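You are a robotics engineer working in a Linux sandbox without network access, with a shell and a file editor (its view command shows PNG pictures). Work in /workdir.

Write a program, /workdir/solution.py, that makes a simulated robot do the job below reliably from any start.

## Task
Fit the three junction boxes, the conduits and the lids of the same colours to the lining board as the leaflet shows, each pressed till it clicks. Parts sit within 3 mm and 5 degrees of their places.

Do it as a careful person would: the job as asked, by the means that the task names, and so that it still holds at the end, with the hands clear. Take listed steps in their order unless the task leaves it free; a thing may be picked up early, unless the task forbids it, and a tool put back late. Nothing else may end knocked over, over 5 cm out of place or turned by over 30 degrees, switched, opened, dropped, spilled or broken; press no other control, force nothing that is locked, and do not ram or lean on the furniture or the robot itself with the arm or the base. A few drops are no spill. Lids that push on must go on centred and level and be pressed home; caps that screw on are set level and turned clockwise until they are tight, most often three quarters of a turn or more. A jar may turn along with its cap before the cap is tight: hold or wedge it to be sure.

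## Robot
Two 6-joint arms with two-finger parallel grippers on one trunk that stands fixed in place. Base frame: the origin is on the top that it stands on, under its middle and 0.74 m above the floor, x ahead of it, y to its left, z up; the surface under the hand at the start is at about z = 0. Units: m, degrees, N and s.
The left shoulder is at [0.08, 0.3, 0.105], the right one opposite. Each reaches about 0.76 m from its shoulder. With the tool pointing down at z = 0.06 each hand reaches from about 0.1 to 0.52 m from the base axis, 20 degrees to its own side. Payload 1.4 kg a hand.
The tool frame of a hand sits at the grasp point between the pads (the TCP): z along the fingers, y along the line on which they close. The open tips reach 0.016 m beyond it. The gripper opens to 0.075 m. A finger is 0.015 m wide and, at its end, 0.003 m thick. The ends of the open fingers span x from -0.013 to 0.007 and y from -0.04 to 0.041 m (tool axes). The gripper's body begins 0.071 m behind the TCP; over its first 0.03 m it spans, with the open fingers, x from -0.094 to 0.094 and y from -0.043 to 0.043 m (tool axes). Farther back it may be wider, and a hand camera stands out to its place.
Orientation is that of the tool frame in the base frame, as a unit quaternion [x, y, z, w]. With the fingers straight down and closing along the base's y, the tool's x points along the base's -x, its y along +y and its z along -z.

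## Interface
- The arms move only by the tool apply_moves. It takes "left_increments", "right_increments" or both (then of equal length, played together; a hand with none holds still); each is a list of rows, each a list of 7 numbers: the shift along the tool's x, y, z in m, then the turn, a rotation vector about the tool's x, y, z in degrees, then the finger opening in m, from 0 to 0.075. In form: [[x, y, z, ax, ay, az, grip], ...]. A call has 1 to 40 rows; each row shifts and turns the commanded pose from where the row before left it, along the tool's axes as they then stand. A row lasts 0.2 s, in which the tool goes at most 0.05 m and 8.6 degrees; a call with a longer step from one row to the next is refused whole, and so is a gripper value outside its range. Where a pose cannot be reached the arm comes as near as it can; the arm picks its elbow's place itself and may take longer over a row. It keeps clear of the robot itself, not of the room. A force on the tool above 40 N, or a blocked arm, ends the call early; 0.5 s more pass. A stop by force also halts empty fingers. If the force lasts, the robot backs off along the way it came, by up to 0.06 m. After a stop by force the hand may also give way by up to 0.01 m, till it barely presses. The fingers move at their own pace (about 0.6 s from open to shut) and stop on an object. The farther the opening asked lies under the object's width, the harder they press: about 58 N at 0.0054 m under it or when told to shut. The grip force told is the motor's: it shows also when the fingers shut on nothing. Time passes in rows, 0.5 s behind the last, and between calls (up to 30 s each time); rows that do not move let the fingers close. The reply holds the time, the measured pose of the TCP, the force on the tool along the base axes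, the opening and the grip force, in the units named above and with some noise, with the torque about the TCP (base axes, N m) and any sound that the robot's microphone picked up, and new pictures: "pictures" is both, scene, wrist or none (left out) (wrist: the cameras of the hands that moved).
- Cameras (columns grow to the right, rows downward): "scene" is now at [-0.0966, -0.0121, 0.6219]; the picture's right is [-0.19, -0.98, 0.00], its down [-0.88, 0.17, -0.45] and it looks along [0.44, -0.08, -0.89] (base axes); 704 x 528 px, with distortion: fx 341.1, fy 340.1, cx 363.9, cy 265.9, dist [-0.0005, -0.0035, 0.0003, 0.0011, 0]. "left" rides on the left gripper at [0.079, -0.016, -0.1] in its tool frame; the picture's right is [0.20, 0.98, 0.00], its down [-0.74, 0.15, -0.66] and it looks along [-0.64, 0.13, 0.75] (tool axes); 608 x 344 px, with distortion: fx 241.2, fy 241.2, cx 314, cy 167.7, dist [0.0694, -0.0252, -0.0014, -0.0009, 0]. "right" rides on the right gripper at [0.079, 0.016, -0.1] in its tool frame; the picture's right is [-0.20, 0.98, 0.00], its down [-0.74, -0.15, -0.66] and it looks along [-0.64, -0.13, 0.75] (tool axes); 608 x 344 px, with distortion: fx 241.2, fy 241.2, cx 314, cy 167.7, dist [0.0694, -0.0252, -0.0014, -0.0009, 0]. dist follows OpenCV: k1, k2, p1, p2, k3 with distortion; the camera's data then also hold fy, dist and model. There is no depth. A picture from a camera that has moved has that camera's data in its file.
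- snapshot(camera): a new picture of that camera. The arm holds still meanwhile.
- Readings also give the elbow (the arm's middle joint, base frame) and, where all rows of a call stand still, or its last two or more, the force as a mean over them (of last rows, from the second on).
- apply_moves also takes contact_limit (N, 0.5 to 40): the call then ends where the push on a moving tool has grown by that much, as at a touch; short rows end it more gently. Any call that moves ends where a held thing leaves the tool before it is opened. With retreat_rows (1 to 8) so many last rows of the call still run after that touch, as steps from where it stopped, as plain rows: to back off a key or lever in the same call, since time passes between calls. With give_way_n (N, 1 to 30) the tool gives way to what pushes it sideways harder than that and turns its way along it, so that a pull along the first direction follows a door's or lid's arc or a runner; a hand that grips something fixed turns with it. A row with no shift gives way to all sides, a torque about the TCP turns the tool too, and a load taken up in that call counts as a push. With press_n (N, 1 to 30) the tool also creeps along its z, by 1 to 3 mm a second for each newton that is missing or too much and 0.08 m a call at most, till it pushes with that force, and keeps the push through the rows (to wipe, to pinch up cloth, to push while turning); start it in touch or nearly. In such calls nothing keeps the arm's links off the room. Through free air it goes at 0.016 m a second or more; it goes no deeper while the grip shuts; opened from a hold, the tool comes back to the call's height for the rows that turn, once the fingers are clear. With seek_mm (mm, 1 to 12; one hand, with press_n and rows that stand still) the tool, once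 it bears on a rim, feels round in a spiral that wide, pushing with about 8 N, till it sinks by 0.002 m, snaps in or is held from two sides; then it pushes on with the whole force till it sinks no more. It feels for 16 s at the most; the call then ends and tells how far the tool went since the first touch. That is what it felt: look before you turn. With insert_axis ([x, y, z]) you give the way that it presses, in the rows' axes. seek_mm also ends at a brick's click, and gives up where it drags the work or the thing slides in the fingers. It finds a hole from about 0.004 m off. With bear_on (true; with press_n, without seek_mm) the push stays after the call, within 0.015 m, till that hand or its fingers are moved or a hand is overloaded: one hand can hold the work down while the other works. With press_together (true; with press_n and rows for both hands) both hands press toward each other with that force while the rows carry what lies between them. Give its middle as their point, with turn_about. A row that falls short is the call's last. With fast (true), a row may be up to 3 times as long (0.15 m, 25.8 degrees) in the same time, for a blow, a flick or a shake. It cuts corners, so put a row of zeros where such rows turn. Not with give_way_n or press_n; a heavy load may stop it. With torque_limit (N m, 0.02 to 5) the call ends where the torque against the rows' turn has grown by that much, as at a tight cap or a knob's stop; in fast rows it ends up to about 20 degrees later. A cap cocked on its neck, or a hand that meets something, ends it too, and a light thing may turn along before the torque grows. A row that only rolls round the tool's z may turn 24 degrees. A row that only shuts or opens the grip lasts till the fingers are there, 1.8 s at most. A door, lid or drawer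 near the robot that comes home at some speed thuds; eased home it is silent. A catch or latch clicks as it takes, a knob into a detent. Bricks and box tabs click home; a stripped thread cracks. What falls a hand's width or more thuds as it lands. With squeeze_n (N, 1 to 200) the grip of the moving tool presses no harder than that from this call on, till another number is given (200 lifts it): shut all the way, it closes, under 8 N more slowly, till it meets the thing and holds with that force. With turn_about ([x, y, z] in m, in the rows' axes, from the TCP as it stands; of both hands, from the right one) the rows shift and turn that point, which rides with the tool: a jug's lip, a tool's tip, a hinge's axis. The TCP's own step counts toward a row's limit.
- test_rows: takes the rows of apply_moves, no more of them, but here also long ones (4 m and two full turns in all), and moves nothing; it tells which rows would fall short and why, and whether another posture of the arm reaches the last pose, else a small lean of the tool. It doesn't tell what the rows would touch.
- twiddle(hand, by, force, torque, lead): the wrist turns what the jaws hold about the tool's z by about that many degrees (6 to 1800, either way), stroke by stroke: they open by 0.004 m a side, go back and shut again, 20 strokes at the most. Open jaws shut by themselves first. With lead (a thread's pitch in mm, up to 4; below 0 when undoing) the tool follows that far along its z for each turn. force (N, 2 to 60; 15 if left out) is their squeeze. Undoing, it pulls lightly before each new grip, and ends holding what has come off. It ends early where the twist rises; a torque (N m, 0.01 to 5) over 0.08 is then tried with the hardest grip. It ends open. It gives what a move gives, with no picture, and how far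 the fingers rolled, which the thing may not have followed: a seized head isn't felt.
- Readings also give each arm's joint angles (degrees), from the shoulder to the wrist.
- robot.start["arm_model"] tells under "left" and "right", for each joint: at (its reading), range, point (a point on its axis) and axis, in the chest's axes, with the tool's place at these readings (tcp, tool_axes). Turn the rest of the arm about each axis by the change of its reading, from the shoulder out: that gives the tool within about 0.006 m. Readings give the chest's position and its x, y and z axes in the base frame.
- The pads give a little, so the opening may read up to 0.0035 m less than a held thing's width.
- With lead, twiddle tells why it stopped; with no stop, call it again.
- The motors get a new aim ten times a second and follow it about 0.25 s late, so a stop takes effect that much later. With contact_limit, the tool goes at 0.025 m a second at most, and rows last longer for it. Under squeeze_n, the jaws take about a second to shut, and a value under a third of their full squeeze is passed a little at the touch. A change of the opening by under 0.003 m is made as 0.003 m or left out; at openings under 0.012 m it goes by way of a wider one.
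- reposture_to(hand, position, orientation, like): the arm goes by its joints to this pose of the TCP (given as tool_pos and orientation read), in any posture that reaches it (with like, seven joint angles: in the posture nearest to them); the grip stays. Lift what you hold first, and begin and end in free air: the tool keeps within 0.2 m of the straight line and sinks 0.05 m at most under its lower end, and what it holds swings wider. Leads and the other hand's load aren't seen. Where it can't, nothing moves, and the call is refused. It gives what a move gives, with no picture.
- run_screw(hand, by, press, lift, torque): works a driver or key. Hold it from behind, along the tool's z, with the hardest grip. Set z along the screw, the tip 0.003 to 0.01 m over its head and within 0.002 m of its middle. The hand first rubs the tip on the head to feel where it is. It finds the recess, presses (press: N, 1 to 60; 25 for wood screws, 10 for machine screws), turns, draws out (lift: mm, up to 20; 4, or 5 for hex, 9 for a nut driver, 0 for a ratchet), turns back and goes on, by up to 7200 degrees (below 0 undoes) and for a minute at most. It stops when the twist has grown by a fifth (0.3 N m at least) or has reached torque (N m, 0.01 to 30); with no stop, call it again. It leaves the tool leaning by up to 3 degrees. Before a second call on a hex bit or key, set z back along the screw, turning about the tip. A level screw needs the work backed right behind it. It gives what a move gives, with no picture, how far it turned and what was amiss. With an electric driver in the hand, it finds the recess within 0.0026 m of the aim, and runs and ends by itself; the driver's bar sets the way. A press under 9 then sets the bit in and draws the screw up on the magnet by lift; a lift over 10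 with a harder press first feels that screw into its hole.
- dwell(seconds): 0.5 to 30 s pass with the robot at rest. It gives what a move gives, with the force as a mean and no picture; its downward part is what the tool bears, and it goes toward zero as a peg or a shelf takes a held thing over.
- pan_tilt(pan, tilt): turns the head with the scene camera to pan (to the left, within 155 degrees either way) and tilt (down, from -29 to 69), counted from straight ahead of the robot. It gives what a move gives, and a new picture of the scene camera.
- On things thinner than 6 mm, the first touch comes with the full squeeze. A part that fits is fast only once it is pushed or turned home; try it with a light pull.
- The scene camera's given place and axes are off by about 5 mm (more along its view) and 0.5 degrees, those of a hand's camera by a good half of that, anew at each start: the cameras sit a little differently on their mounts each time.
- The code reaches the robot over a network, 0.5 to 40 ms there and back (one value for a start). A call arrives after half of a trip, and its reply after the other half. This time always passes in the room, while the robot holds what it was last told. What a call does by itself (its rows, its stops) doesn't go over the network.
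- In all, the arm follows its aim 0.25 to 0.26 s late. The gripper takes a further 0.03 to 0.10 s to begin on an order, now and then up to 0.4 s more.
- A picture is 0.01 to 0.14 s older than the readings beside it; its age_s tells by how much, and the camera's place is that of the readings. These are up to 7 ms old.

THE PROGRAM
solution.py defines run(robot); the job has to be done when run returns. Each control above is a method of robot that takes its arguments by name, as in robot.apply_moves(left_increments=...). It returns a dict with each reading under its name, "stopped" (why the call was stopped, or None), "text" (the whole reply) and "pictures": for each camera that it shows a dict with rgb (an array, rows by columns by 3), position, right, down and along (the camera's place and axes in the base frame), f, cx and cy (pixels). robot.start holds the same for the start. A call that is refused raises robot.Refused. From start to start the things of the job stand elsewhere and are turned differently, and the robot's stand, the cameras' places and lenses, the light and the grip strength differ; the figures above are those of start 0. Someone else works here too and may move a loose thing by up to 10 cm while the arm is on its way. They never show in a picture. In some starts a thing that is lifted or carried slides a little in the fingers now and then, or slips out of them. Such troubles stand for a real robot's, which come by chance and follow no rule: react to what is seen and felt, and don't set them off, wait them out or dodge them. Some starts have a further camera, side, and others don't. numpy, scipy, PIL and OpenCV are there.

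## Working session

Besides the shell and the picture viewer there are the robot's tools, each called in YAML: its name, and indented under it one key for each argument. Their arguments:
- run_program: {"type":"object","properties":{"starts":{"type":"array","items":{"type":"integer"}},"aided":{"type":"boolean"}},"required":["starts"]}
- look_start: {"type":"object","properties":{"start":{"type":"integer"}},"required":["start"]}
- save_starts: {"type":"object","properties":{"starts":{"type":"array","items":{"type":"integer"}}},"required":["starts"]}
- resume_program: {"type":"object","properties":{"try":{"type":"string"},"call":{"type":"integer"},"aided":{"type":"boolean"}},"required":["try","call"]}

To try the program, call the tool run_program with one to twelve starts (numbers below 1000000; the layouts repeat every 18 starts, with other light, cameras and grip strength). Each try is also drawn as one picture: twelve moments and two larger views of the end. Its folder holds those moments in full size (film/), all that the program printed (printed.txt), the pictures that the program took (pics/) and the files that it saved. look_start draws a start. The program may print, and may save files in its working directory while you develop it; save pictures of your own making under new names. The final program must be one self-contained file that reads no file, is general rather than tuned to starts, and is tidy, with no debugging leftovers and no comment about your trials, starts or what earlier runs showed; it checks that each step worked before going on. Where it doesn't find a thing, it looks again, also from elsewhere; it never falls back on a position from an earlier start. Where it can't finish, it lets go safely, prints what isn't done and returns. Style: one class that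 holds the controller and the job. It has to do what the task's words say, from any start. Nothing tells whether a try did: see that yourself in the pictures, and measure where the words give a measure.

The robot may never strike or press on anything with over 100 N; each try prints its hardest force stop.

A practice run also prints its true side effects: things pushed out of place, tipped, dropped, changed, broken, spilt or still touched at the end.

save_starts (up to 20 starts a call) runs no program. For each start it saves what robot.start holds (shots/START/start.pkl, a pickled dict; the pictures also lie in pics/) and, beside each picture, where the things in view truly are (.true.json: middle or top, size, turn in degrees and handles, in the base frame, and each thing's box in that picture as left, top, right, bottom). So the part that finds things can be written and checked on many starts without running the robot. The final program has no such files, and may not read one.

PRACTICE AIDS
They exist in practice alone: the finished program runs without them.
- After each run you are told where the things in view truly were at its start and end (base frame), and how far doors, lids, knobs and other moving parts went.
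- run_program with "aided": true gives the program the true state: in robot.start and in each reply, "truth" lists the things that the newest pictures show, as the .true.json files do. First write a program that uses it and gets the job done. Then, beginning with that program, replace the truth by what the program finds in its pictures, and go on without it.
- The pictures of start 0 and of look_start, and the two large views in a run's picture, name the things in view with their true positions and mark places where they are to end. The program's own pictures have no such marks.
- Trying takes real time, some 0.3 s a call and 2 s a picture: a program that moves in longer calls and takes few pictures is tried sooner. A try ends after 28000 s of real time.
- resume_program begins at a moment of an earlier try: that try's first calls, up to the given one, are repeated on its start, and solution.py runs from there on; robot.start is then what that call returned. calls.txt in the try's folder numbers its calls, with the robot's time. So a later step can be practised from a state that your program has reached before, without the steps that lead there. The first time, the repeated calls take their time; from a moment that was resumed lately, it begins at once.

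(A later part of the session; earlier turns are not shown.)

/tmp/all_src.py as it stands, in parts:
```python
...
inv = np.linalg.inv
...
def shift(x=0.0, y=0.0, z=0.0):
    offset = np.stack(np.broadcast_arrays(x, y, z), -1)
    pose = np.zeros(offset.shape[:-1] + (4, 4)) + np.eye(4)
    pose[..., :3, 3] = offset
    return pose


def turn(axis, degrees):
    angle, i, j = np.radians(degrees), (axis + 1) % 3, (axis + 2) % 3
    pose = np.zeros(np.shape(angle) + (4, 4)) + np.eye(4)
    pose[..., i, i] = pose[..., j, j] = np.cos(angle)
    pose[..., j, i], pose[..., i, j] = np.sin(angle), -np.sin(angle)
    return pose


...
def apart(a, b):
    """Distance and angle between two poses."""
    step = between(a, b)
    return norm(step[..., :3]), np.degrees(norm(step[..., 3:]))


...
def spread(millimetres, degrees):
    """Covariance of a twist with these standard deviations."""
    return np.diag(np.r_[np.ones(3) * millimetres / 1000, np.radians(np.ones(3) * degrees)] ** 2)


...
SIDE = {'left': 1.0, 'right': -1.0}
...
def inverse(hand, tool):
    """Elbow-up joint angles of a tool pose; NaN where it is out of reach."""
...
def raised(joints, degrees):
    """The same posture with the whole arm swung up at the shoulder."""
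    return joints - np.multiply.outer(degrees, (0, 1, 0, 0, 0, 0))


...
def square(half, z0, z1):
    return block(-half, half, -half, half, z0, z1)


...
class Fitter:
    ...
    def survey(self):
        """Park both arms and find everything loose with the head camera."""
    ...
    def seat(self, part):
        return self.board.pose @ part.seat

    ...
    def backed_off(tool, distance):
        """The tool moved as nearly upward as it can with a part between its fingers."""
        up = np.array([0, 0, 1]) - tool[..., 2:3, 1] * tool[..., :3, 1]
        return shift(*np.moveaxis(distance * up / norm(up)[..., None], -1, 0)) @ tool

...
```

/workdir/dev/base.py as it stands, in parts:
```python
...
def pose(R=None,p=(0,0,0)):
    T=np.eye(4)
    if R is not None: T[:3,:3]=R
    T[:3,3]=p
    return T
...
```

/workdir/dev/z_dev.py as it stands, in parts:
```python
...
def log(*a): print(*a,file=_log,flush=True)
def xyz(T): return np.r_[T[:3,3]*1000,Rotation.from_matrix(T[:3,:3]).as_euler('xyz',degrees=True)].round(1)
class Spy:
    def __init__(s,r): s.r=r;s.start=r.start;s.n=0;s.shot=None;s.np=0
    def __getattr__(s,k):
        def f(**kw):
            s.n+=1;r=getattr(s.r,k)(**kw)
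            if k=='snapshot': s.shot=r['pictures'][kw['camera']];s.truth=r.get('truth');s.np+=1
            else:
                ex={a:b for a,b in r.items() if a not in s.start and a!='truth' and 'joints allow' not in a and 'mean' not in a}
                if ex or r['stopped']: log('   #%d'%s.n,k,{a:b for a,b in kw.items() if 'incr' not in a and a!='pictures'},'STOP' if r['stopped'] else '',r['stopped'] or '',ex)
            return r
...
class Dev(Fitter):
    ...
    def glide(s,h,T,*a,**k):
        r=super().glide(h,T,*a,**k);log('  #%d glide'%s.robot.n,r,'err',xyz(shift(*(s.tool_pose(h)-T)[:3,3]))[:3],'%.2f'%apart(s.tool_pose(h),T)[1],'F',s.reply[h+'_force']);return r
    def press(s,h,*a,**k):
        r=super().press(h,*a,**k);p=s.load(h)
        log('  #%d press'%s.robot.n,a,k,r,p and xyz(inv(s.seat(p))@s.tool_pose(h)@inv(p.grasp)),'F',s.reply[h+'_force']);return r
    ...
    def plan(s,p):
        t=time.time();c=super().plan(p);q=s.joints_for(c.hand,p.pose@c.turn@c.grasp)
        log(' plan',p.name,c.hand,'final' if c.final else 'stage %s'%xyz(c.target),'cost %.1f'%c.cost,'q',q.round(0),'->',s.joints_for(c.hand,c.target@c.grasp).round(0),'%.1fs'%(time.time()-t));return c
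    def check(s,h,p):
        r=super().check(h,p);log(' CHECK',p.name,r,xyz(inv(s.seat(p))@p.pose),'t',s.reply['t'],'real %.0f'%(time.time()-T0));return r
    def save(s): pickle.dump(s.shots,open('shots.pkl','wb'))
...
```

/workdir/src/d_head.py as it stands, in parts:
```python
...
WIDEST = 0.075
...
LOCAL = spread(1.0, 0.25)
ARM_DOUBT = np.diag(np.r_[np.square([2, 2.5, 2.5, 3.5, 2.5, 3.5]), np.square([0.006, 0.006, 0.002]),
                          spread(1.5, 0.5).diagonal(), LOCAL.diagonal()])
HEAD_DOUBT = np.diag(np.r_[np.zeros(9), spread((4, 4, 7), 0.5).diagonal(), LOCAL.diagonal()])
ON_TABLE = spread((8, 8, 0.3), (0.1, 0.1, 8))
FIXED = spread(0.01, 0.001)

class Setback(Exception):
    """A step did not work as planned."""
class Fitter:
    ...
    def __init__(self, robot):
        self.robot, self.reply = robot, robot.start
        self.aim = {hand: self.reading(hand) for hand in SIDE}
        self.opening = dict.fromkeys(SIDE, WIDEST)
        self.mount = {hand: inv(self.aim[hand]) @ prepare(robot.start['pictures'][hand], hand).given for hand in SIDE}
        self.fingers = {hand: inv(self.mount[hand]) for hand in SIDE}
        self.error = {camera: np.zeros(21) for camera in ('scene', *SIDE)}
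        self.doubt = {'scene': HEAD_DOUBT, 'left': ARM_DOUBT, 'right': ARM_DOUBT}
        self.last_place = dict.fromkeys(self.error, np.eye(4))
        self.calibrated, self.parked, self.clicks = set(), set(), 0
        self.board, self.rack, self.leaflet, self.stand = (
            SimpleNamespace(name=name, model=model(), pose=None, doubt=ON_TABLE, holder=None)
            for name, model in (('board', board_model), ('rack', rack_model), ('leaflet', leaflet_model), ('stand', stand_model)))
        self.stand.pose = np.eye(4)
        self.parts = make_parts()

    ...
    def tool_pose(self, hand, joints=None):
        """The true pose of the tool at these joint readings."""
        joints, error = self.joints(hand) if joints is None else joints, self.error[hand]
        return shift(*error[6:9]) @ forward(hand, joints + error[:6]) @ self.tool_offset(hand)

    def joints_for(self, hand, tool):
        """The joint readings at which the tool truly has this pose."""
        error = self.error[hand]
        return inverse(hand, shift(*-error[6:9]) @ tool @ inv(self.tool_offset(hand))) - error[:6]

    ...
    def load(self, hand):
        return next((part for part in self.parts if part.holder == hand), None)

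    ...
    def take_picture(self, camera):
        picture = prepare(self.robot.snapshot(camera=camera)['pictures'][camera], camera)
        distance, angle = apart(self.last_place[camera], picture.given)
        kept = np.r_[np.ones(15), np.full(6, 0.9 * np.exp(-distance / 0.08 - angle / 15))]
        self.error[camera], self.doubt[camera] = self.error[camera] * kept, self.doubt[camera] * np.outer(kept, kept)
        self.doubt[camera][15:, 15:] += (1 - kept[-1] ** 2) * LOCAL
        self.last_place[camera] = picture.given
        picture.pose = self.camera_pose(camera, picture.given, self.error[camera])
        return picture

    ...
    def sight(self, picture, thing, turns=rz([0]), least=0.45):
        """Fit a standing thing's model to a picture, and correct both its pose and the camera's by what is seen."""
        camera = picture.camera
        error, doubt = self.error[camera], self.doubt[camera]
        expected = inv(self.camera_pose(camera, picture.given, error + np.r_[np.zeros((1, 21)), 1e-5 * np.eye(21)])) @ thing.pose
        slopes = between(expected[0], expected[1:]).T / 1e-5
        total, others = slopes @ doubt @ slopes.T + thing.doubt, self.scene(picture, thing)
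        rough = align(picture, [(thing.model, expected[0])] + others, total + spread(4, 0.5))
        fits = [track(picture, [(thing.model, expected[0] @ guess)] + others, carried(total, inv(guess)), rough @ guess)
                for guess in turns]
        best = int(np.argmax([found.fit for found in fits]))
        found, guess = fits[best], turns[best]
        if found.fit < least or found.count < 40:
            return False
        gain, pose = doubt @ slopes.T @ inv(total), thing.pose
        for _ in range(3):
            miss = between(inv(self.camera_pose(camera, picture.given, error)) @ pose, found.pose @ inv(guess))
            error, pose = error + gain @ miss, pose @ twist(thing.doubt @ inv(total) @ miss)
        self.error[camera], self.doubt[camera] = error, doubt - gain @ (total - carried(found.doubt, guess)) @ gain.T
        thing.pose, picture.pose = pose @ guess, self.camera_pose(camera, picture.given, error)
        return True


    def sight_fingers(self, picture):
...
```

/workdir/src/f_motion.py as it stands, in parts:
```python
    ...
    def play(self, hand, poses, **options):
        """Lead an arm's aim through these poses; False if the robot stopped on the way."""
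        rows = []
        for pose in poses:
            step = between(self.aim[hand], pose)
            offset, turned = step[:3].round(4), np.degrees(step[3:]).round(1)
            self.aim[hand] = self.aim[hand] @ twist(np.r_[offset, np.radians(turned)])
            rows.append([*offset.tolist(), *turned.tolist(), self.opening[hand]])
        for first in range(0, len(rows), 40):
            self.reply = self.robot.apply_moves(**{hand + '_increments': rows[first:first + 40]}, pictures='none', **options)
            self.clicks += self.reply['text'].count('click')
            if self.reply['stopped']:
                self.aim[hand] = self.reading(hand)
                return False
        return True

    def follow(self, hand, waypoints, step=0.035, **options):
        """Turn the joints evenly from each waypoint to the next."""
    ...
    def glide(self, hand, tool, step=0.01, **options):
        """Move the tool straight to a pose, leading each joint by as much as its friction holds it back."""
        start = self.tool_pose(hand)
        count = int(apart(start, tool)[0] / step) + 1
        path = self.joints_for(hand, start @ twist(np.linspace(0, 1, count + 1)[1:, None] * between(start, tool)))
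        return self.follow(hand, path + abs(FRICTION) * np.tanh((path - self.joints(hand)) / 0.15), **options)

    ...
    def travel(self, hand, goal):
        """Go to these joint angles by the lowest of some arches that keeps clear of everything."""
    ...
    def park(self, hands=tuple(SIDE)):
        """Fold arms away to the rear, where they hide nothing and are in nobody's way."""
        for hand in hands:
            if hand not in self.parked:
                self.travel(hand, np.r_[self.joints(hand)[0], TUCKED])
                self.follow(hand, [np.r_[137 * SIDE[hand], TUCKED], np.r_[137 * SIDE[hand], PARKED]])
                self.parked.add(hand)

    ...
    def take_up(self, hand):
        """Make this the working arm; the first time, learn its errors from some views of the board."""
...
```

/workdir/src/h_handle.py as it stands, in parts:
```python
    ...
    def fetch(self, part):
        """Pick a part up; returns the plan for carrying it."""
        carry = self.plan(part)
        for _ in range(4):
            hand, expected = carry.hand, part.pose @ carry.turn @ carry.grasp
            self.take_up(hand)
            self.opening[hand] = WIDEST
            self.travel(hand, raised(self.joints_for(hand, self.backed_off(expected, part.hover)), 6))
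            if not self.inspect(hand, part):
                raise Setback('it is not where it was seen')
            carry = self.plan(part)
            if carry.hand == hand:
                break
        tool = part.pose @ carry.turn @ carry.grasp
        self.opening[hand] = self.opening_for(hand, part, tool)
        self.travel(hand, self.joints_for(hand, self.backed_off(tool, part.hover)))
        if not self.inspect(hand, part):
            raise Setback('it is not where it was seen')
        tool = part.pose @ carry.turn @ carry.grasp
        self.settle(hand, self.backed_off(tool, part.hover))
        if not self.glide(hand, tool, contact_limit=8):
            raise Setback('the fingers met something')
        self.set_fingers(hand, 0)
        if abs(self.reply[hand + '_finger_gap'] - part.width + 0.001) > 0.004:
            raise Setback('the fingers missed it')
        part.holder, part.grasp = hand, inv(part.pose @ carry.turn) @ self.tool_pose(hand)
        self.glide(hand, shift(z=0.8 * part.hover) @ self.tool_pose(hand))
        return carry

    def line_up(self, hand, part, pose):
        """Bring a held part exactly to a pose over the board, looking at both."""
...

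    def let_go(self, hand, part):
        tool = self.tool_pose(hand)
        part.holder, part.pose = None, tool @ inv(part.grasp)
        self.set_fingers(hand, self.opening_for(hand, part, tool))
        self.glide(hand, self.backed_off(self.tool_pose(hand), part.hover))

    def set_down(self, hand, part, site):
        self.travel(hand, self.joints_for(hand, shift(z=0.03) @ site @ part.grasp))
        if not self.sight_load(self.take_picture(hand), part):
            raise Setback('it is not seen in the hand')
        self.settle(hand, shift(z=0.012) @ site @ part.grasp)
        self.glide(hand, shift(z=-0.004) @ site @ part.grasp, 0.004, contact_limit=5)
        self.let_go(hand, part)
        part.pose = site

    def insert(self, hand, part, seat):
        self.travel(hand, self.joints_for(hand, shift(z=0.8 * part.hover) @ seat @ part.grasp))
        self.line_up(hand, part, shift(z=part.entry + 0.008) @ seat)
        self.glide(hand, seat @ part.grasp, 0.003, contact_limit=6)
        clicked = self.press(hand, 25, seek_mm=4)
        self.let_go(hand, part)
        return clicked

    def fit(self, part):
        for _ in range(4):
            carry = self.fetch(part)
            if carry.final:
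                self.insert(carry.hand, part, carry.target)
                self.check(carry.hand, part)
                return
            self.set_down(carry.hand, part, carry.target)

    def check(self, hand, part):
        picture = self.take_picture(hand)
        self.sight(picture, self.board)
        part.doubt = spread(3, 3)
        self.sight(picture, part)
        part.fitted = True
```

View /workdir/view/a.png

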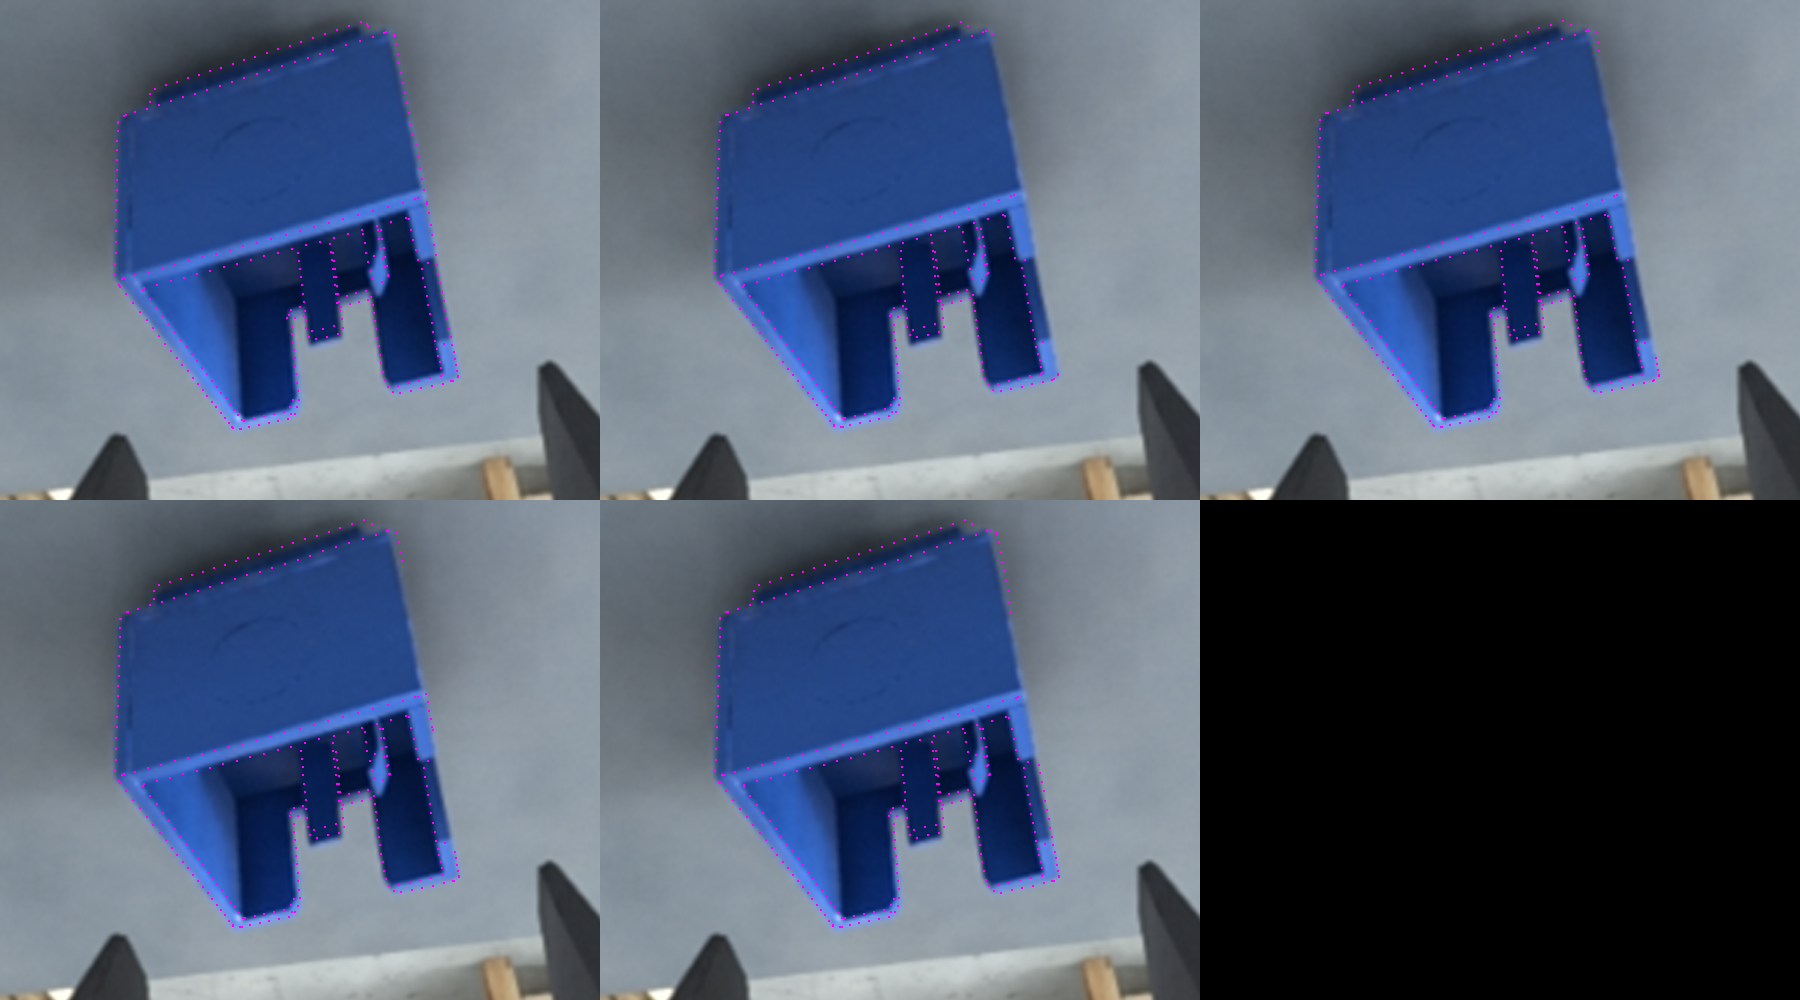

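```bash
cd /workdir; python3 - <<'E'
p='src/d_head.py';s=open(p).read()
a=s.index('LOCAL = ');b=s.index('ON_TABLE')
s=s[:a]+'''ARM_DOUBT = np.diag(np.r_[np.square([2, 2.5, 2.5, 3.5, 2.5, 3.5]), np.square([0.006, 0.006, 0.002]),
                          spread(2, 1.5).diagonal(), spread(2.5, 0.5).diagonal()])
DOUBTS = {'left': ARM_DOUBT, 'right': ARM_DOUBT,
          'scene': np.diag(np.r_[np.zeros(9), spread((4, 4, 7), 0.5).diagonal(), spread(1, 0.25).diagonal()])}
'''+s[b:]
s=s.replace("self.doubt = {'scene': HEAD_DOUBT, 'left': ARM_DOUBT, 'right': ARM_DOUBT}","self.doubt = dict(DOUBTS)")
s=s.replace("0.9 * np.exp(-distance / 0.08 - angle / 15)","0.98 * np.exp(-distance / 0.25 - angle / 60)").replace("** 2) * LOCAL","** 2) * DOUBTS[camera][15:, 15:]")
s=s.replace("self.clicks","self.snaps")
open(p,'w').write(s)
p='src/f_motion.py';s=open(p).read()
s=s.replace("self.clicks += self.reply['text'].count('click')","self.snaps += sum(self.reply.get('heard', '').count(sound) for sound in ('snap', 'click'))")
open(p,'w').write(s)
p='src/h_handle.py';s=open(p).read()
a=s.index('    def press');b=s.index('    def let_go')
s=s[:a]+'''    def press(self, hand, force=32):
        """Push straight down, harder and harder, till something snaps home; then ease off. True if it snapped."""
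        start, snaps, depth = self.aim[hand], self.snaps, 0.0
        while depth < 0.08 and self.snaps == snaps:
            missing = force - self.reply[hand + '_force'][2]
            depth += np.clip(missing / 1500, 0.003, 0.012)
            if missing < 2 or not self.play(hand, [shift(z=-depth) @ start] * 3):
                break
        self.follow(hand, [inverse(hand, start)], 0.015)
        return self.snaps > snaps

'''+s[b:]
s=s.replace('''        if not self.glide(hand, tool, contact_limit=8):
            raise Setback('the fingers met something')
''','''        self.glide(hand, tool)
        if apart(self.tool_pose(hand), tool)[0] > 0.009:
            raise Setback('the fingers met something')
''')
s=s.replace("0.004, contact_limit=5)","0.004)")
s=s.replace('''        self.line_up(hand, part, shift(z=part.entry + 0.008) @ seat)
        self.glide(hand, seat @ part.grasp, 0.003, contact_limit=6)
        clicked = self.press(hand, 25, seek_mm=4)
        self.let_go(hand, part)
        return clicked
''','''        for _ in range(3):
            self.line_up(hand, part, shift(z=part.entry + 0.008) @ seat)
            self.glide(hand, seat @ part.grasp, 0.003)
            if self.press(hand):
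                break
            self.glide(hand, shift(z=part.entry + 0.012) @ self.tool_pose(hand))
        self.let_go(hand, part)
''')
s=s.replace('''        part.fitted = True
''','''        part.fitted = True
''')
s=s.replace('''                self.insert(carry.hand, part, carry.target)
''','''                self.insert(carry.hand, part, carry.target)
''')
open(p,'w').write(s)
p='dev/z_dev.py';s=open(p).read()
s=s.replace("and 'mean' not in a}","and 'mean' not in a and 'stop' not in a}")
s=s.replace("if ex or r['stopped']: log(","if kw.get('left_increments') or kw.get('right_increments'): s.last=[r[h+'_force'] for h in SIDE if h+'_increments' in kw][0];s.F.append(s.last)\n                if ex or r['stopped']: log(")
s=s.replace("s.shot=None;","s.shot=None;s.F=[];")
s=s.replace("r=super().press(h,*a,**k);p=s.load(h)","s.robot.F.clear();r=super().press(h,*a,**k);p=s.load(h)").replace("'F',s.reply[h+'_force']);return r\n    def set_fingers","'F',s.robot.F);return r\n    def set_fingers")
s=s.replace("r=super().check(h,p);log(' CHECK',p.name,r,xyz(inv(s.seat(p))@p.pose)","r=super().check(h,p);log(' CHECK',p.name,r,xyz(inv(s.seat(p))@p.pose@inv(min(p.alike,key=lambda A:apart(s.seat(p)@A,p.pose)[1])))")
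open(p,'w').write(s)
E
cat > dev/r1.py <<'E'
def run(robot):
    F=Dev(Spy(robot))
    try:
        F.survey()
        for part in F.parts[:3]: F.fit(part)
        for part in F.parts[3:6]:
            c=F.plan(part);h=c.hand;F.take_up(h);F.opening[h]=WIDEST
            q=F.joints_for(h,F.backed_off(part.pose@c.turn@c.grasp,part.hover))
            for d in (14,6,0): F.travel(h,raised(q,d));F.take_picture(h)
        for part in F.parts[6:]: F.fit(part)
        F.park()
    except Setback as e: log('SETBACK',e);print('SETBACK',e)
    finally: F.save()
E
./mk r1
```

```text
(no output)
```

run_program:
  starts: [19,31,21,23,27,34]
  aided: true

```text
start 19: the program ran to its end; ended at 457 s after 234 calls; force stops 0; side effects: none; picture: runs/014_start19/film.png
truly, at the start (base frame, m): junction box middle [0.284, -0.375, 0.027], turned -162.0 degrees; box lid middle [0.15, -0.426, 0.014], turned -17.0 degrees; junction box middle [0.549, -0.406, 0.027], turned -130.0 degrees; box lid middle [0.198, -0.556, 0.014], turned -36.0 degrees; junction box middle [0.41, -0.445, 0.027], turned 3.0 degrees; box lid middle [0.312, -0.6, 0.014], turned -82.0 degrees; long conduit middle [0.36, 0.306, 0.022], turned 0.0 degrees; medium conduit middle [0.36, 0.244, 0.022], turned 0.0 degrees; short conduit middle [0.433, 0.145, 0.012], turned 144.0 degrees; insulating tape middle [0.71, 0.4, 0.01], turned -90.0 degrees; leaflet middle [0.614, -0.051, 0.133], turned -99.0 degrees
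truly, at the end (base frame, m): junction box middle [0.255, 0.03, 0.056], turned -89.0 degrees; box lid middle [0.255, 0.03, 0.09], turned 89.0 degrees; junction box middle [0.255, -0.23, 0.056], turned -90.0 degrees; box lid middle [0.255, -0.23, 0.09], turned 90.0 degrees; junction box middle [0.395, -0.23, 0.056], turned -90.0 degrees; box lid middle [0.395, -0.23, 0.09], turned 0.0 degrees; long conduit middle [0.36, 0.306, 0.022], turned 0.0 degrees; medium conduit middle [0.36, 0.244, 0.022], turned 0.0 degrees; short conduit middle [0.433, 0.145, 0.012], turned 144.0 degrees

start 31: the program crashed; ended at 329 s after 173 calls; force stops 0; side effects: none; picture: runs/014_start31/film.png
truly, at the start (base frame, m): junction box middle [0.084, -0.105, 0.027], turned -104.0 degrees; box lid middle [0.445, -0.261, 0.014], turned 119.0 degrees; junction box middle [0.526, -0.447, 0.027], turned -168.0 degrees; box lid middle [0.332, -0.317, 0.014], turned 149.0 degrees; junction box middle [0.229, -0.233, 0.027], turned -74.0 degrees; box lid middle [0.204, -0.37, 0.014], turned 36.0 degrees; long conduit middle [0.3, 0.51, 0.01], turned -4.0 degrees; medium conduit middle [0.36, 0.394, 0.022], turned 0.0 degrees; short conduit middle [0.473, 0.349, 0.01], turned -92.0 degrees; leaflet middle [0.603, 0.088, 0.133], turned -90.0 degrees; insulating tape middle [0.71, 0.55, 0.01], turned -90.0 degrees
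truly, at the end (base frame, m): junction box middle [0.255, 0.18, 0.056], turned -90.0 degrees; box lid middle [0.445, -0.261, 0.014], turned 119.0 degrees; junction box middle [0.255, -0.08, 0.057], turned -90.0 degrees; box lid middle [0.332, -0.317, 0.014], turned 149.0 degrees; junction box middle [0.395, -0.08, 0.056], turned -90.0 degrees; box lid middle [0.204, -0.37, 0.014], turned 36.0 degrees; long conduit middle [0.3, 0.51, 0.01], turned -4.0 degrees; medium conduit middle [0.36, 0.394, 0.022], turned 0.0 degrees; short conduit middle [0.473, 0.349, 0.01], turned -92.0 degrees; insulating tape middle [0.71, 0.55, 0.01], turned -90.0 degrees
Traceback (most recent call last):
  File "solution.py", line 1195, in run
    for part in F.parts[6:]: F.fit(part)
                             ~~~~~^^^^^^
  File "solution.py", line 1111, in fit
    carry = self.fetch(part)
  File "solution.py", line 1033, in fetch
    carry = self.plan(part)
  File "solution.py", line 1174, in plan
    t=time.time();c=super().plan(p);q=s.joints_for(c.hand,p.pose@c.turn@c.grasp)
                    ~~~~~~~~~~~~^^^
  File "solution.py", line 1007, in plan
    here, seat = ({hand: self.rate(hand, part, site) for hand in SIDE} for site in (part.pose, self.seat(part)))
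    ^^^^^^^^^^
  File "solution.py", line 1007, in <genexpr>
    here, seat = ({hand: self.rate(hand, part, site) for hand in SIDE} for site in (part.pose, self.seat(part)))
                         ~~~~~~~~~^^^^^^^^^^^^^^^^^^
  File "solution.py", line 970, in rate
    tools = site @ part.alike[:, None] @ part.grasps
            ~~~~~^~~~~~~~~~~~~~~~~~~~~
ValueError: matmul: Input operand 0 does not have enough dimensions (has 0, gufunc core with signature (n?,k),(k,m?)->(n?,m?) requires 1)

start 21: the program ran to its end; ended at 660 s after 342 calls; force stops 1, the hardest at 41 N; side effects: none; picture: runs/014_start21/film.png
truly, at the start (base frame, m): junction box middle [0.515, -0.262, 0.027], turned -37.0 degrees; box lid middle [0.459, -0.507, 0.014], turned 155.0 degrees; junction box middle [0.362, -0.378, 0.027], turned 21.0 degrees; box lid middle [0.311, -0.495, 0.014], turned -63.0 degrees; junction box middle [0.242, -0.308, 0.027], turned 49.0 degrees; box lid middle [0.193, -0.48, 0.014], turned 73.0 degrees; long conduit middle [0.351, 0.499, 0.01], turned -4.0 degrees; medium conduit middle [0.36, 0.344, 0.022], turned 0.0 degrees; short conduit middle [0.302, 0.218, 0.012], turned -86.0 degrees; leaflet middle [0.569, 0.088, 0.133], turned -75.0 degrees; insulating tape middle [0.71, 0.5, 0.01], turned -90.0 degrees
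truly, at the end (base frame, m): junction box middle [0.255, 0.13, 0.057], turned -90.0 degrees; box lid middle [0.255, 0.13, 0.091], turned -90.0 degrees; junction box middle [0.255, -0.13, 0.056], turned -90.0 degrees; box lid middle [0.255, -0.13, 0.09], turned 0.0 degrees; junction box middle [0.395, -0.13, 0.057], turned -90.0 degrees; box lid middle [0.395, -0.13, 0.091], turned 90.0 degrees; long conduit middle [0.351, 0.499, 0.01], turned -4.0 degrees; medium conduit middle [0.36, 0.344, 0.022], turned 0.0 degrees; short conduit middle [0.302, 0.218, 0.012], turned -86.0 degrees

start 23: the program ran to its end; ended at 270 s after 124 calls; force stops 0; side effects: none; picture: runs/014_start23/film.png
truly, at the start (base frame, m): junction box middle [0.182, -0.092, 0.027], turned 83.0 degrees; box lid middle [0.294, -0.302, 0.014], turned -19.0 degrees; junction box middle [0.465, -0.136, 0.027], turned 15.0 degrees; box lid middle [0.181, -0.177, 0.014], turned -118.0 degrees; junction box middle [0.428, -0.259, 0.027], turned 133.0 degrees; box lid middle [0.342, -0.113, 0.014], turned 42.0 degrees; long conduit middle [0.375, 0.717, 0.01], turned 35.0 degrees; medium conduit middle [0.256, 0.506, 0.017], turned -170.0 degrees; short conduit middle [0.325, 0.442, 0.01], turned 80.0 degrees; leaflet middle [0.614, 0.198, 0.133], turned -78.0 degrees
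truly, at the end (base frame, m): box lid middle [0.294, -0.302, 0.014], turned -19.0 degrees; junction box middle [0.255, 0.07, 0.056], turned -90.0 degrees; box lid middle [0.181, -0.177, 0.014], turned -118.0 degrees; junction box middle [0.031, -0.13, 0.027], turned 179.0 degrees; box lid middle [0.342, -0.113, 0.014], turned 42.0 degrees; long conduit middle [0.375, 0.717, 0.01], turned 35.0 degrees; medium conduit middle [0.256, 0.506, 0.017], turned -170.0 degrees; short conduit middle [0.325, 0.442, 0.01], turned 80.0 degrees
SETBACK it is not where it was seen

start 27: the program ran to its end; ended at 209 s after 109 calls; force stops 0; side effects: none; picture: runs/014_start27/film.png
truly, at the start (base frame, m): junction box middle [0.325, -0.225, 0.027], turned 159.0 degrees; box lid middle [0.426, -0.39, 0.014], turned -41.0 degrees; junction box middle [0.531, -0.231, 0.027], turned -9.0 degrees; box lid middle [0.268, -0.33, 0.014], turned 59.0 degrees; junction box middle [0.175, -0.241, 0.027], turned -172.0 degrees; long conduit middle [0.301, 0.535, 0.01], turned -175.0 degrees; medium conduit middle [0.479, 0.289, 0.01], turned 178.0 degrees; short conduit middle [0.239, 0.331, 0.01], turned -104.0 degrees; leaflet middle [0.559, 0.047, 0.133], turned -91.0 degrees; insulating tape middle [0.71, 0.55, 0.01], turned -90.0 degrees
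truly, at the end (base frame, m): junction box middle [0.253, 0.184, 0.066], turned -114.0 degrees; box lid middle [0.426, -0.39, 0.014], turned -41.0 degrees; junction box middle [0.531, -0.231, 0.027], turned -9.0 degrees; box lid middle [0.268, -0.33, 0.014], turned 59.0 degrees; junction box middle [0.175, -0.241, 0.027], turned -172.0 degrees; long conduit middle [0.301, 0.535, 0.01], turned -175.0 degrees; medium conduit middle [0.479, 0.289, 0.01], turned 178.0 degrees; short conduit middle [0.239, 0.331, 0.01], turned -104.0 degrees; leaflet middle [0.559, 0.047, 0.133], turned -91.0 degrees
SETBACK the fingers met something

start 34: the program ran to its end; ended at 538 s after 267 calls; force stops 0; side effects: none; picture: runs/014_start34/film.png
truly, at the start (base frame, m): junction box middle [0.478, -0.208, 0.027], turned 27.0 degrees; box lid middle [0.232, -0.336, 0.014], turned 0.0 degrees; junction box middle [0.599, -0.234, 0.027], turned -42.0 degrees; box lid middle [0.289, -0.23, 0.014], turned 150.0 degrees; junction box middle [0.163, -0.093, 0.027], turned -47.0 degrees; box lid middle [0.335, -0.337, 0.014], turned -12.0 degrees; long conduit middle [0.4, 0.542, 0.01], turned -51.0 degrees; medium conduit middle [0.283, 0.271, 0.012], turned -173.0 degrees; short conduit middle [0.46, 0.306, 0.01], turned 21.0 degrees; leaflet middle [0.627, 0.084, 0.133], turned -92.0 degrees; insulating tape middle [0.71, 0.55, 0.01], turned -90.0 degrees
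truly, at the end (base frame, m): junction box middle [0.255, 0.18, 0.056], turned -90.0 degrees; box lid middle [0.255, 0.18, 0.09], turned 90.0 degrees; junction box middle [0.255, -0.08, 0.057], turned -90.0 degrees; box lid middle [0.255, -0.08, 0.091], turned 180.0 degrees; junction box middle [0.395, -0.08, 0.056], turned -89.0 degrees; box lid middle [0.395, -0.08, 0.09], turned 1.0 degrees; long conduit middle [0.4, 0.542, 0.01], turned -51.0 degrees; medium conduit middle [0.283, 0.271, 0.012], turned -173.0 degrees; short conduit middle [0.46, 0.306, 0.01], turned 21.0 degrees
```

```bash
cd /workdir; for s in 19 31 21 34; do echo == $s; grep -E "press|CHECK|heard|STOP" runs/014_start$s/log.txt | grep -v "apply_moves {}   {'heard': 'snap'}" | cut -c1-230; done
```

```text
== 19
  #50 press () {} False [ 0.6 -1.   0.6  0.7 -0.5 -0.3] F [[1.8, 3.1, 11.4], [1.5, 1.6, 15.0], [0.7, 0.5, 19.6], [0.5, 0.8, 23.6], [0.0, 0.3, 25.7], [-1.1, -0.9, 26.8], [-0.9, -1.4, 28.5], [-0.8, -1.7, 30.4], [-2.2, -4.1, -0.1]]
  #68 press () {} True [ 0.2 -0.5 -0.4  0.7 -0.4  0.2] F [[2.1, 1.5, 10.0], [1.4, 2.1, 14.7], [2.3, 4.5, 20.3], [-3.0, -3.1, 0.3]]
 CHECK orange box None [ 0.5 -0.3  0.4 -0.2  0.2  0.4] t 143.2 real 206
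  #91 press () {} True [ 0.5 -0.  -1.3  0.3 -0.7  0.2] F [[-2.9, -2.1, 17.0], [-6.9, -1.8, 25.2], [-5.6, -4.3, 2.4]]
 CHECK blue box None [ 0.5 -0.3  0.3 -0.1  0.3 -0.5] t 184.9 real 267
  #117 press () {} True [-0.5  1.3 -0.4  0.1 -0.8 -0.1] F [[6.0, -0.1, 11.6], [3.8, 0.7, 16.2], [3.1, 0.1, 20.3], [-6.7, -1.5, -1.3]]
 CHECK green box None [ 0.5  0.   0.5 -0.1 -0.3 -1. ] t 232.4 real 336
  #176 press () {} True [ 1.3  0.5 -0.5  1.1 -1.   0.3] F [[1.8, 1.5, 8.4], [0.6, 1.9, 11.3], [-0.8, -4.3, -5.3]]
 CHECK orange lid None [ 0.8 -0.  -0.3  0.8  0.4 -0.3] t 346.8 real 475
  #199 press () {} True [ 0.9 -0.6 -1.3  0.4 -0.1 -0.1] F [[0.6, 1.3, 13.5], [-2.6, 2.2, -0.3]]
 CHECK blue lid None [ 1.1  0.2 -1.2 -0.4  0.8 -0.3] t 389.3 real 536
  #229 press () {} True [ 1.  -1.4 -0.4 -0.1 -0.8 -0.1] F [[4.1, 1.3, 10.0], [-0.9, 1.1, 0.1]]
 CHECK green lid None [ 0.9 -0.2 -0.6 -0.5 -0.5 -0. ] t 447.7 real 616
== 31
  #40 press () {} True [ 0.9 -0.6  0.6 -0.3 -0.7 -0.2] F [[0.4, -0.2, 15.0], [2.1, -0.8, 24.8], [-0.2, 0.8, 2.8]]
 CHECK orange box None [ 0.  -0.4  0.4 -0.1 -0.   0. ] t 91.2 real 120
  #85 press () {} False [-1.4 -1.1  1.2  0.7  0.  -0.2] F [[2.8, 2.3, 13.9], [2.6, 2.0, 21.3], [0.9, 1.5, 25.6], [0.8, 1.0, 27.5], [0.3, 1.1, 29.6], [-0.2, 1.0, 31.9], [-4.2, -3.5, 2.3]]
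  #98 press () {} False [-0.6  0.   2.2  0.8 -0.3 -0.2] F [[0.9, 2.9, 13.8], [0.4, 2.4, 20.5], [0.9, 2.2, 26.4], [-0.5, 0.2, 28.4], [-0.4, 0.8, 30.1], [-3.5, -4.2, 2.7]]
  #115 press () {} False [-0.  -0.8  2.   0.3 -0.3  0.1] F [[0.7, 1.6, 13.5], [0.3, 1.3, 21.2], [0.6, 1.4, 24.7], [0.2, 1.2, 28.5], [-1.3, 0.8, 29.8], [-0.3, 1.5, 31.3], [-2.1, -3.0, 2.4]]
 CHECK blue box None [ 1.2 -0.3 27.3  0.  -0.2  0.1] t 231.7 real 319
  #149 press () {} True [-0.5  0.2 -0.7  0.2 -0.9  0.2] F [[1.1, 2.4, 10.8], [2.6, 1.6, 15.5], [0.5, 0.4, 19.1], [0.8, 0.8, 22.6], [1.2, 1.4, 24.2], [-2.7, -2.8, -1.6]]
 CHECK green box None [ 0.4 -0.2  0.5 -0.2 -0.2 -0.2] t 294.7 real 410
== 21
  #49 press () {} False [ 1.6 -0.2  3.5  0.4 -1.5  0.1] F [[0.3, 3.3, 7.2], [-1.1, 3.1, 12.0], [-0.4, 3.0, 15.5], [-2.4, 1.9, 20.0], [-3.4, 0.1, 22.0], [-4.4, -1.4, 23.7], [-4.5, -0.7, 25.0], [-5.6, -1.2, 25.0], [-6.1, -1.7, 27.8]
  #74 press () {} False [ 1.6 -0.5  3.7  0.  -1.   0.6] F [[0.1, 3.9, 9.1], [-1.1, 3.3, 13.2], [-2.3, 2.5, 15.7], [-3.0, 1.6, 20.9], [-4.3, 0.6, 22.4], [-4.3, -3.6, 22.3], [-5.9, -2.0, 25.4], [-6.1, -3.9, 26.0], [-7.5, -4.0, 26.8]
  #101 press () {} False [ 1.   0.5  1.8  0.4 -0.8  0.4] F [[-0.2, 4.4, 9.3], [-2.0, 4.6, 11.4], [-2.4, 2.9, 16.4], [-3.7, 0.3, 19.2], [-5.0, 0.5, 21.2], [-5.9, -0.3, 24.0], [-6.7, -2.2, 25.6], [-8.0, -2.8, 25.7], [-8.6, -3.0, 28.
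 CHECK orange box None [ 1.   1.2 28.1  0.5 -0.9  0.3] t 187.3 real 280
  #146 press () {} True [ 1.1 -0.9  0.4  0.2 -0.5 -0.2] F [[1.9, 1.5, 13.4], [2.5, 4.4, 21.8], [-1.4, 2.0, 2.1]]
 CHECK blue box None [ 0.2 -0.3  0.6 -0.2  0.1  0. ] t 275.8 real 408
  #177 press () {} False [-1.3 -0.  18.2  0.7 -0.4  0.1] F [[1.6, -0.2, 30.7]]
   #195 apply_moves {} STOP stopped in row 7 (right hand): the force on the tool passed its limit at 41 N (the readings are from after the stop); the commanded pose is now the measured one {}
  #204 press () {} False [ 0.4  4.2 26.3  1.8 -1.8  0.6] F [[4.1, 0.0, 12.3], [3.1, 1.6, 18.0], [2.4, 0.2, 23.1], [2.6, -0.2, 24.4], [2.0, 0.2, 27.6], [0.3, -1.1, 28.3], [0.5, -0.5, 29.8], [-0.1, -0.3, 30.4], [-3.4, -0.7, 1.0]]
  #223 press () {} False [-0.5 -0.5 18.8  0.8 -0.9  0.1] F [[-1.5, -0.3, 33.5]]
 CHECK green box None [ 1.5  2.1 12.  -1.5 -2.7  1.1] t 436.3 real 680
  #282 press () {} True [ 0.2 -0.7  5.4 -0.7 -0.9 89.9] F [[1.1, 3.2, 5.1], [0.9, 1.9, 8.5], [-2.9, -4.4, -2.5]]
 CHECK orange lid None [-0.2 -1.8  4.4  1.3 -1.   0.2] t 550.4 real 838
  #308 press () {} True [ 1.5  0.   0.3  0.4 -0.8 -0.1] F [[1.6, 0.0, 13.9], [0.2, -0.1, 0.1]]
 CHECK blue lid None [ 1.4  0.7 -0.6 -0.6  0.4 -0.1] t 597.6 real 903
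  #337 press () {} True [ 0.3 -0.2  1.1  0.3 -0.8 -0.1] F [[2.1, -0.5, 8.4], [1.2, 0.6, 13.2], [-3.1, -1.6, -2.0]]
 CHECK green lid None [-0.5 -0.3  1.4 -0.5 -1.4 -0.5] t 650.2 real 983
== 34
  #65 press () {} True [ 0.3  0.1  0.1 -0.1 -0.5 -0.1] F [[0.7, -1.4, 14.3], [1.2, -3.3, 25.4], [0.0, -1.2, 3.0]]
 CHECK orange box None [ 0.6  0.   0.3 -0.1  0.2 -0.4] t 153.3 real 193
  #94 press () {} False [ 0.2 -0.2  0.2  0.5 -0.5 -0.3] F [[-2.5, -1.1, 13.8], [-7.9, -1.5, 24.0], [-8.1, -1.2, 27.0], [-9.6, -1.3, 27.7], [-9.8, -2.3, 31.2], [-1.1, -3.6, 0.4]]
  #109 press () {} False [ 0.5 -0.6 -0.7 -0.1 -1.1  0.1] F [[-7.9, 0.7, 17.5], [-8.6, -3.6, 20.2], [-11.4, -1.8, 25.9], [-10.0, -4.3, 28.0], [-14.0, -3.1, 30.7], [-3.9, -1.8, 1.8]]
  #121 press () {} False [-0.1 -0.1 -0.8  0.6 -0.8  0.4] F [[-2.2, -0.5, 11.6], [-7.9, -3.2, 21.7], [-9.2, -2.6, 25.8], [-11.8, -2.4, 27.2], [-11.6, -4.1, 30.5], [-3.8, -3.4, 1.2]]
 CHECK blue box None [-0.6 -0.5 24.7  0.8 -0.9  0.5] t 253.1 real 345
  #160 press () {} True [ 0.  -0.3 -2.1  0.4 -1.6  0.1] F [[2.5, 3.2, 9.8], [1.3, 0.6, 14.2], [-0.5, 0.2, 18.6], [-2.4, -0.5, 22.5], [-3.8, -0.4, 25.0], [-4.6, -1.8, 27.6], [-5.0, -2.5, 27.6], [-5.9, -2.3, 28.1], [-5.7, -2.4, 29.5
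 CHECK green box None [ 0.4 -0.   0.6 -0.1 -0.2  0.3] t 329.7 real 454
  #217 press () {} True [ 0.6 -0.7 -0.5  0.5 -0.4  0.1] F [[0.7, 1.6, 6.8], [-0.8, 2.1, 9.8], [-1.8, -6.2, -3.4]]
 CHECK orange lid None [ 1.   0.6 -0.1 -0.  -0.2 -0.1] t 452.2 real 623
  #236 press () {} True [-0.1 -0.9 -0.   0.5 -0.3  0.1] F [[0.6, 1.1, 10.3], [-1.6, -2.1, 1.2]]
 CHECK blue lid None [-0.1 -0.9 -0.   0.5 -0.3  0.1] t 483.1 real 672
  #262 press () {} True [ 0.9 -0.4 -1.2  0.6 -1.1 -0.2] F [[1.8, 1.4, 8.3], [1.7, 1.0, 13.4], [-6.0, -4.6, -3.0]]
 CHECK green lid None [ 1.3  0.6 -0.6  0.2 -0.6  0.5] t 527.3 real 742
```

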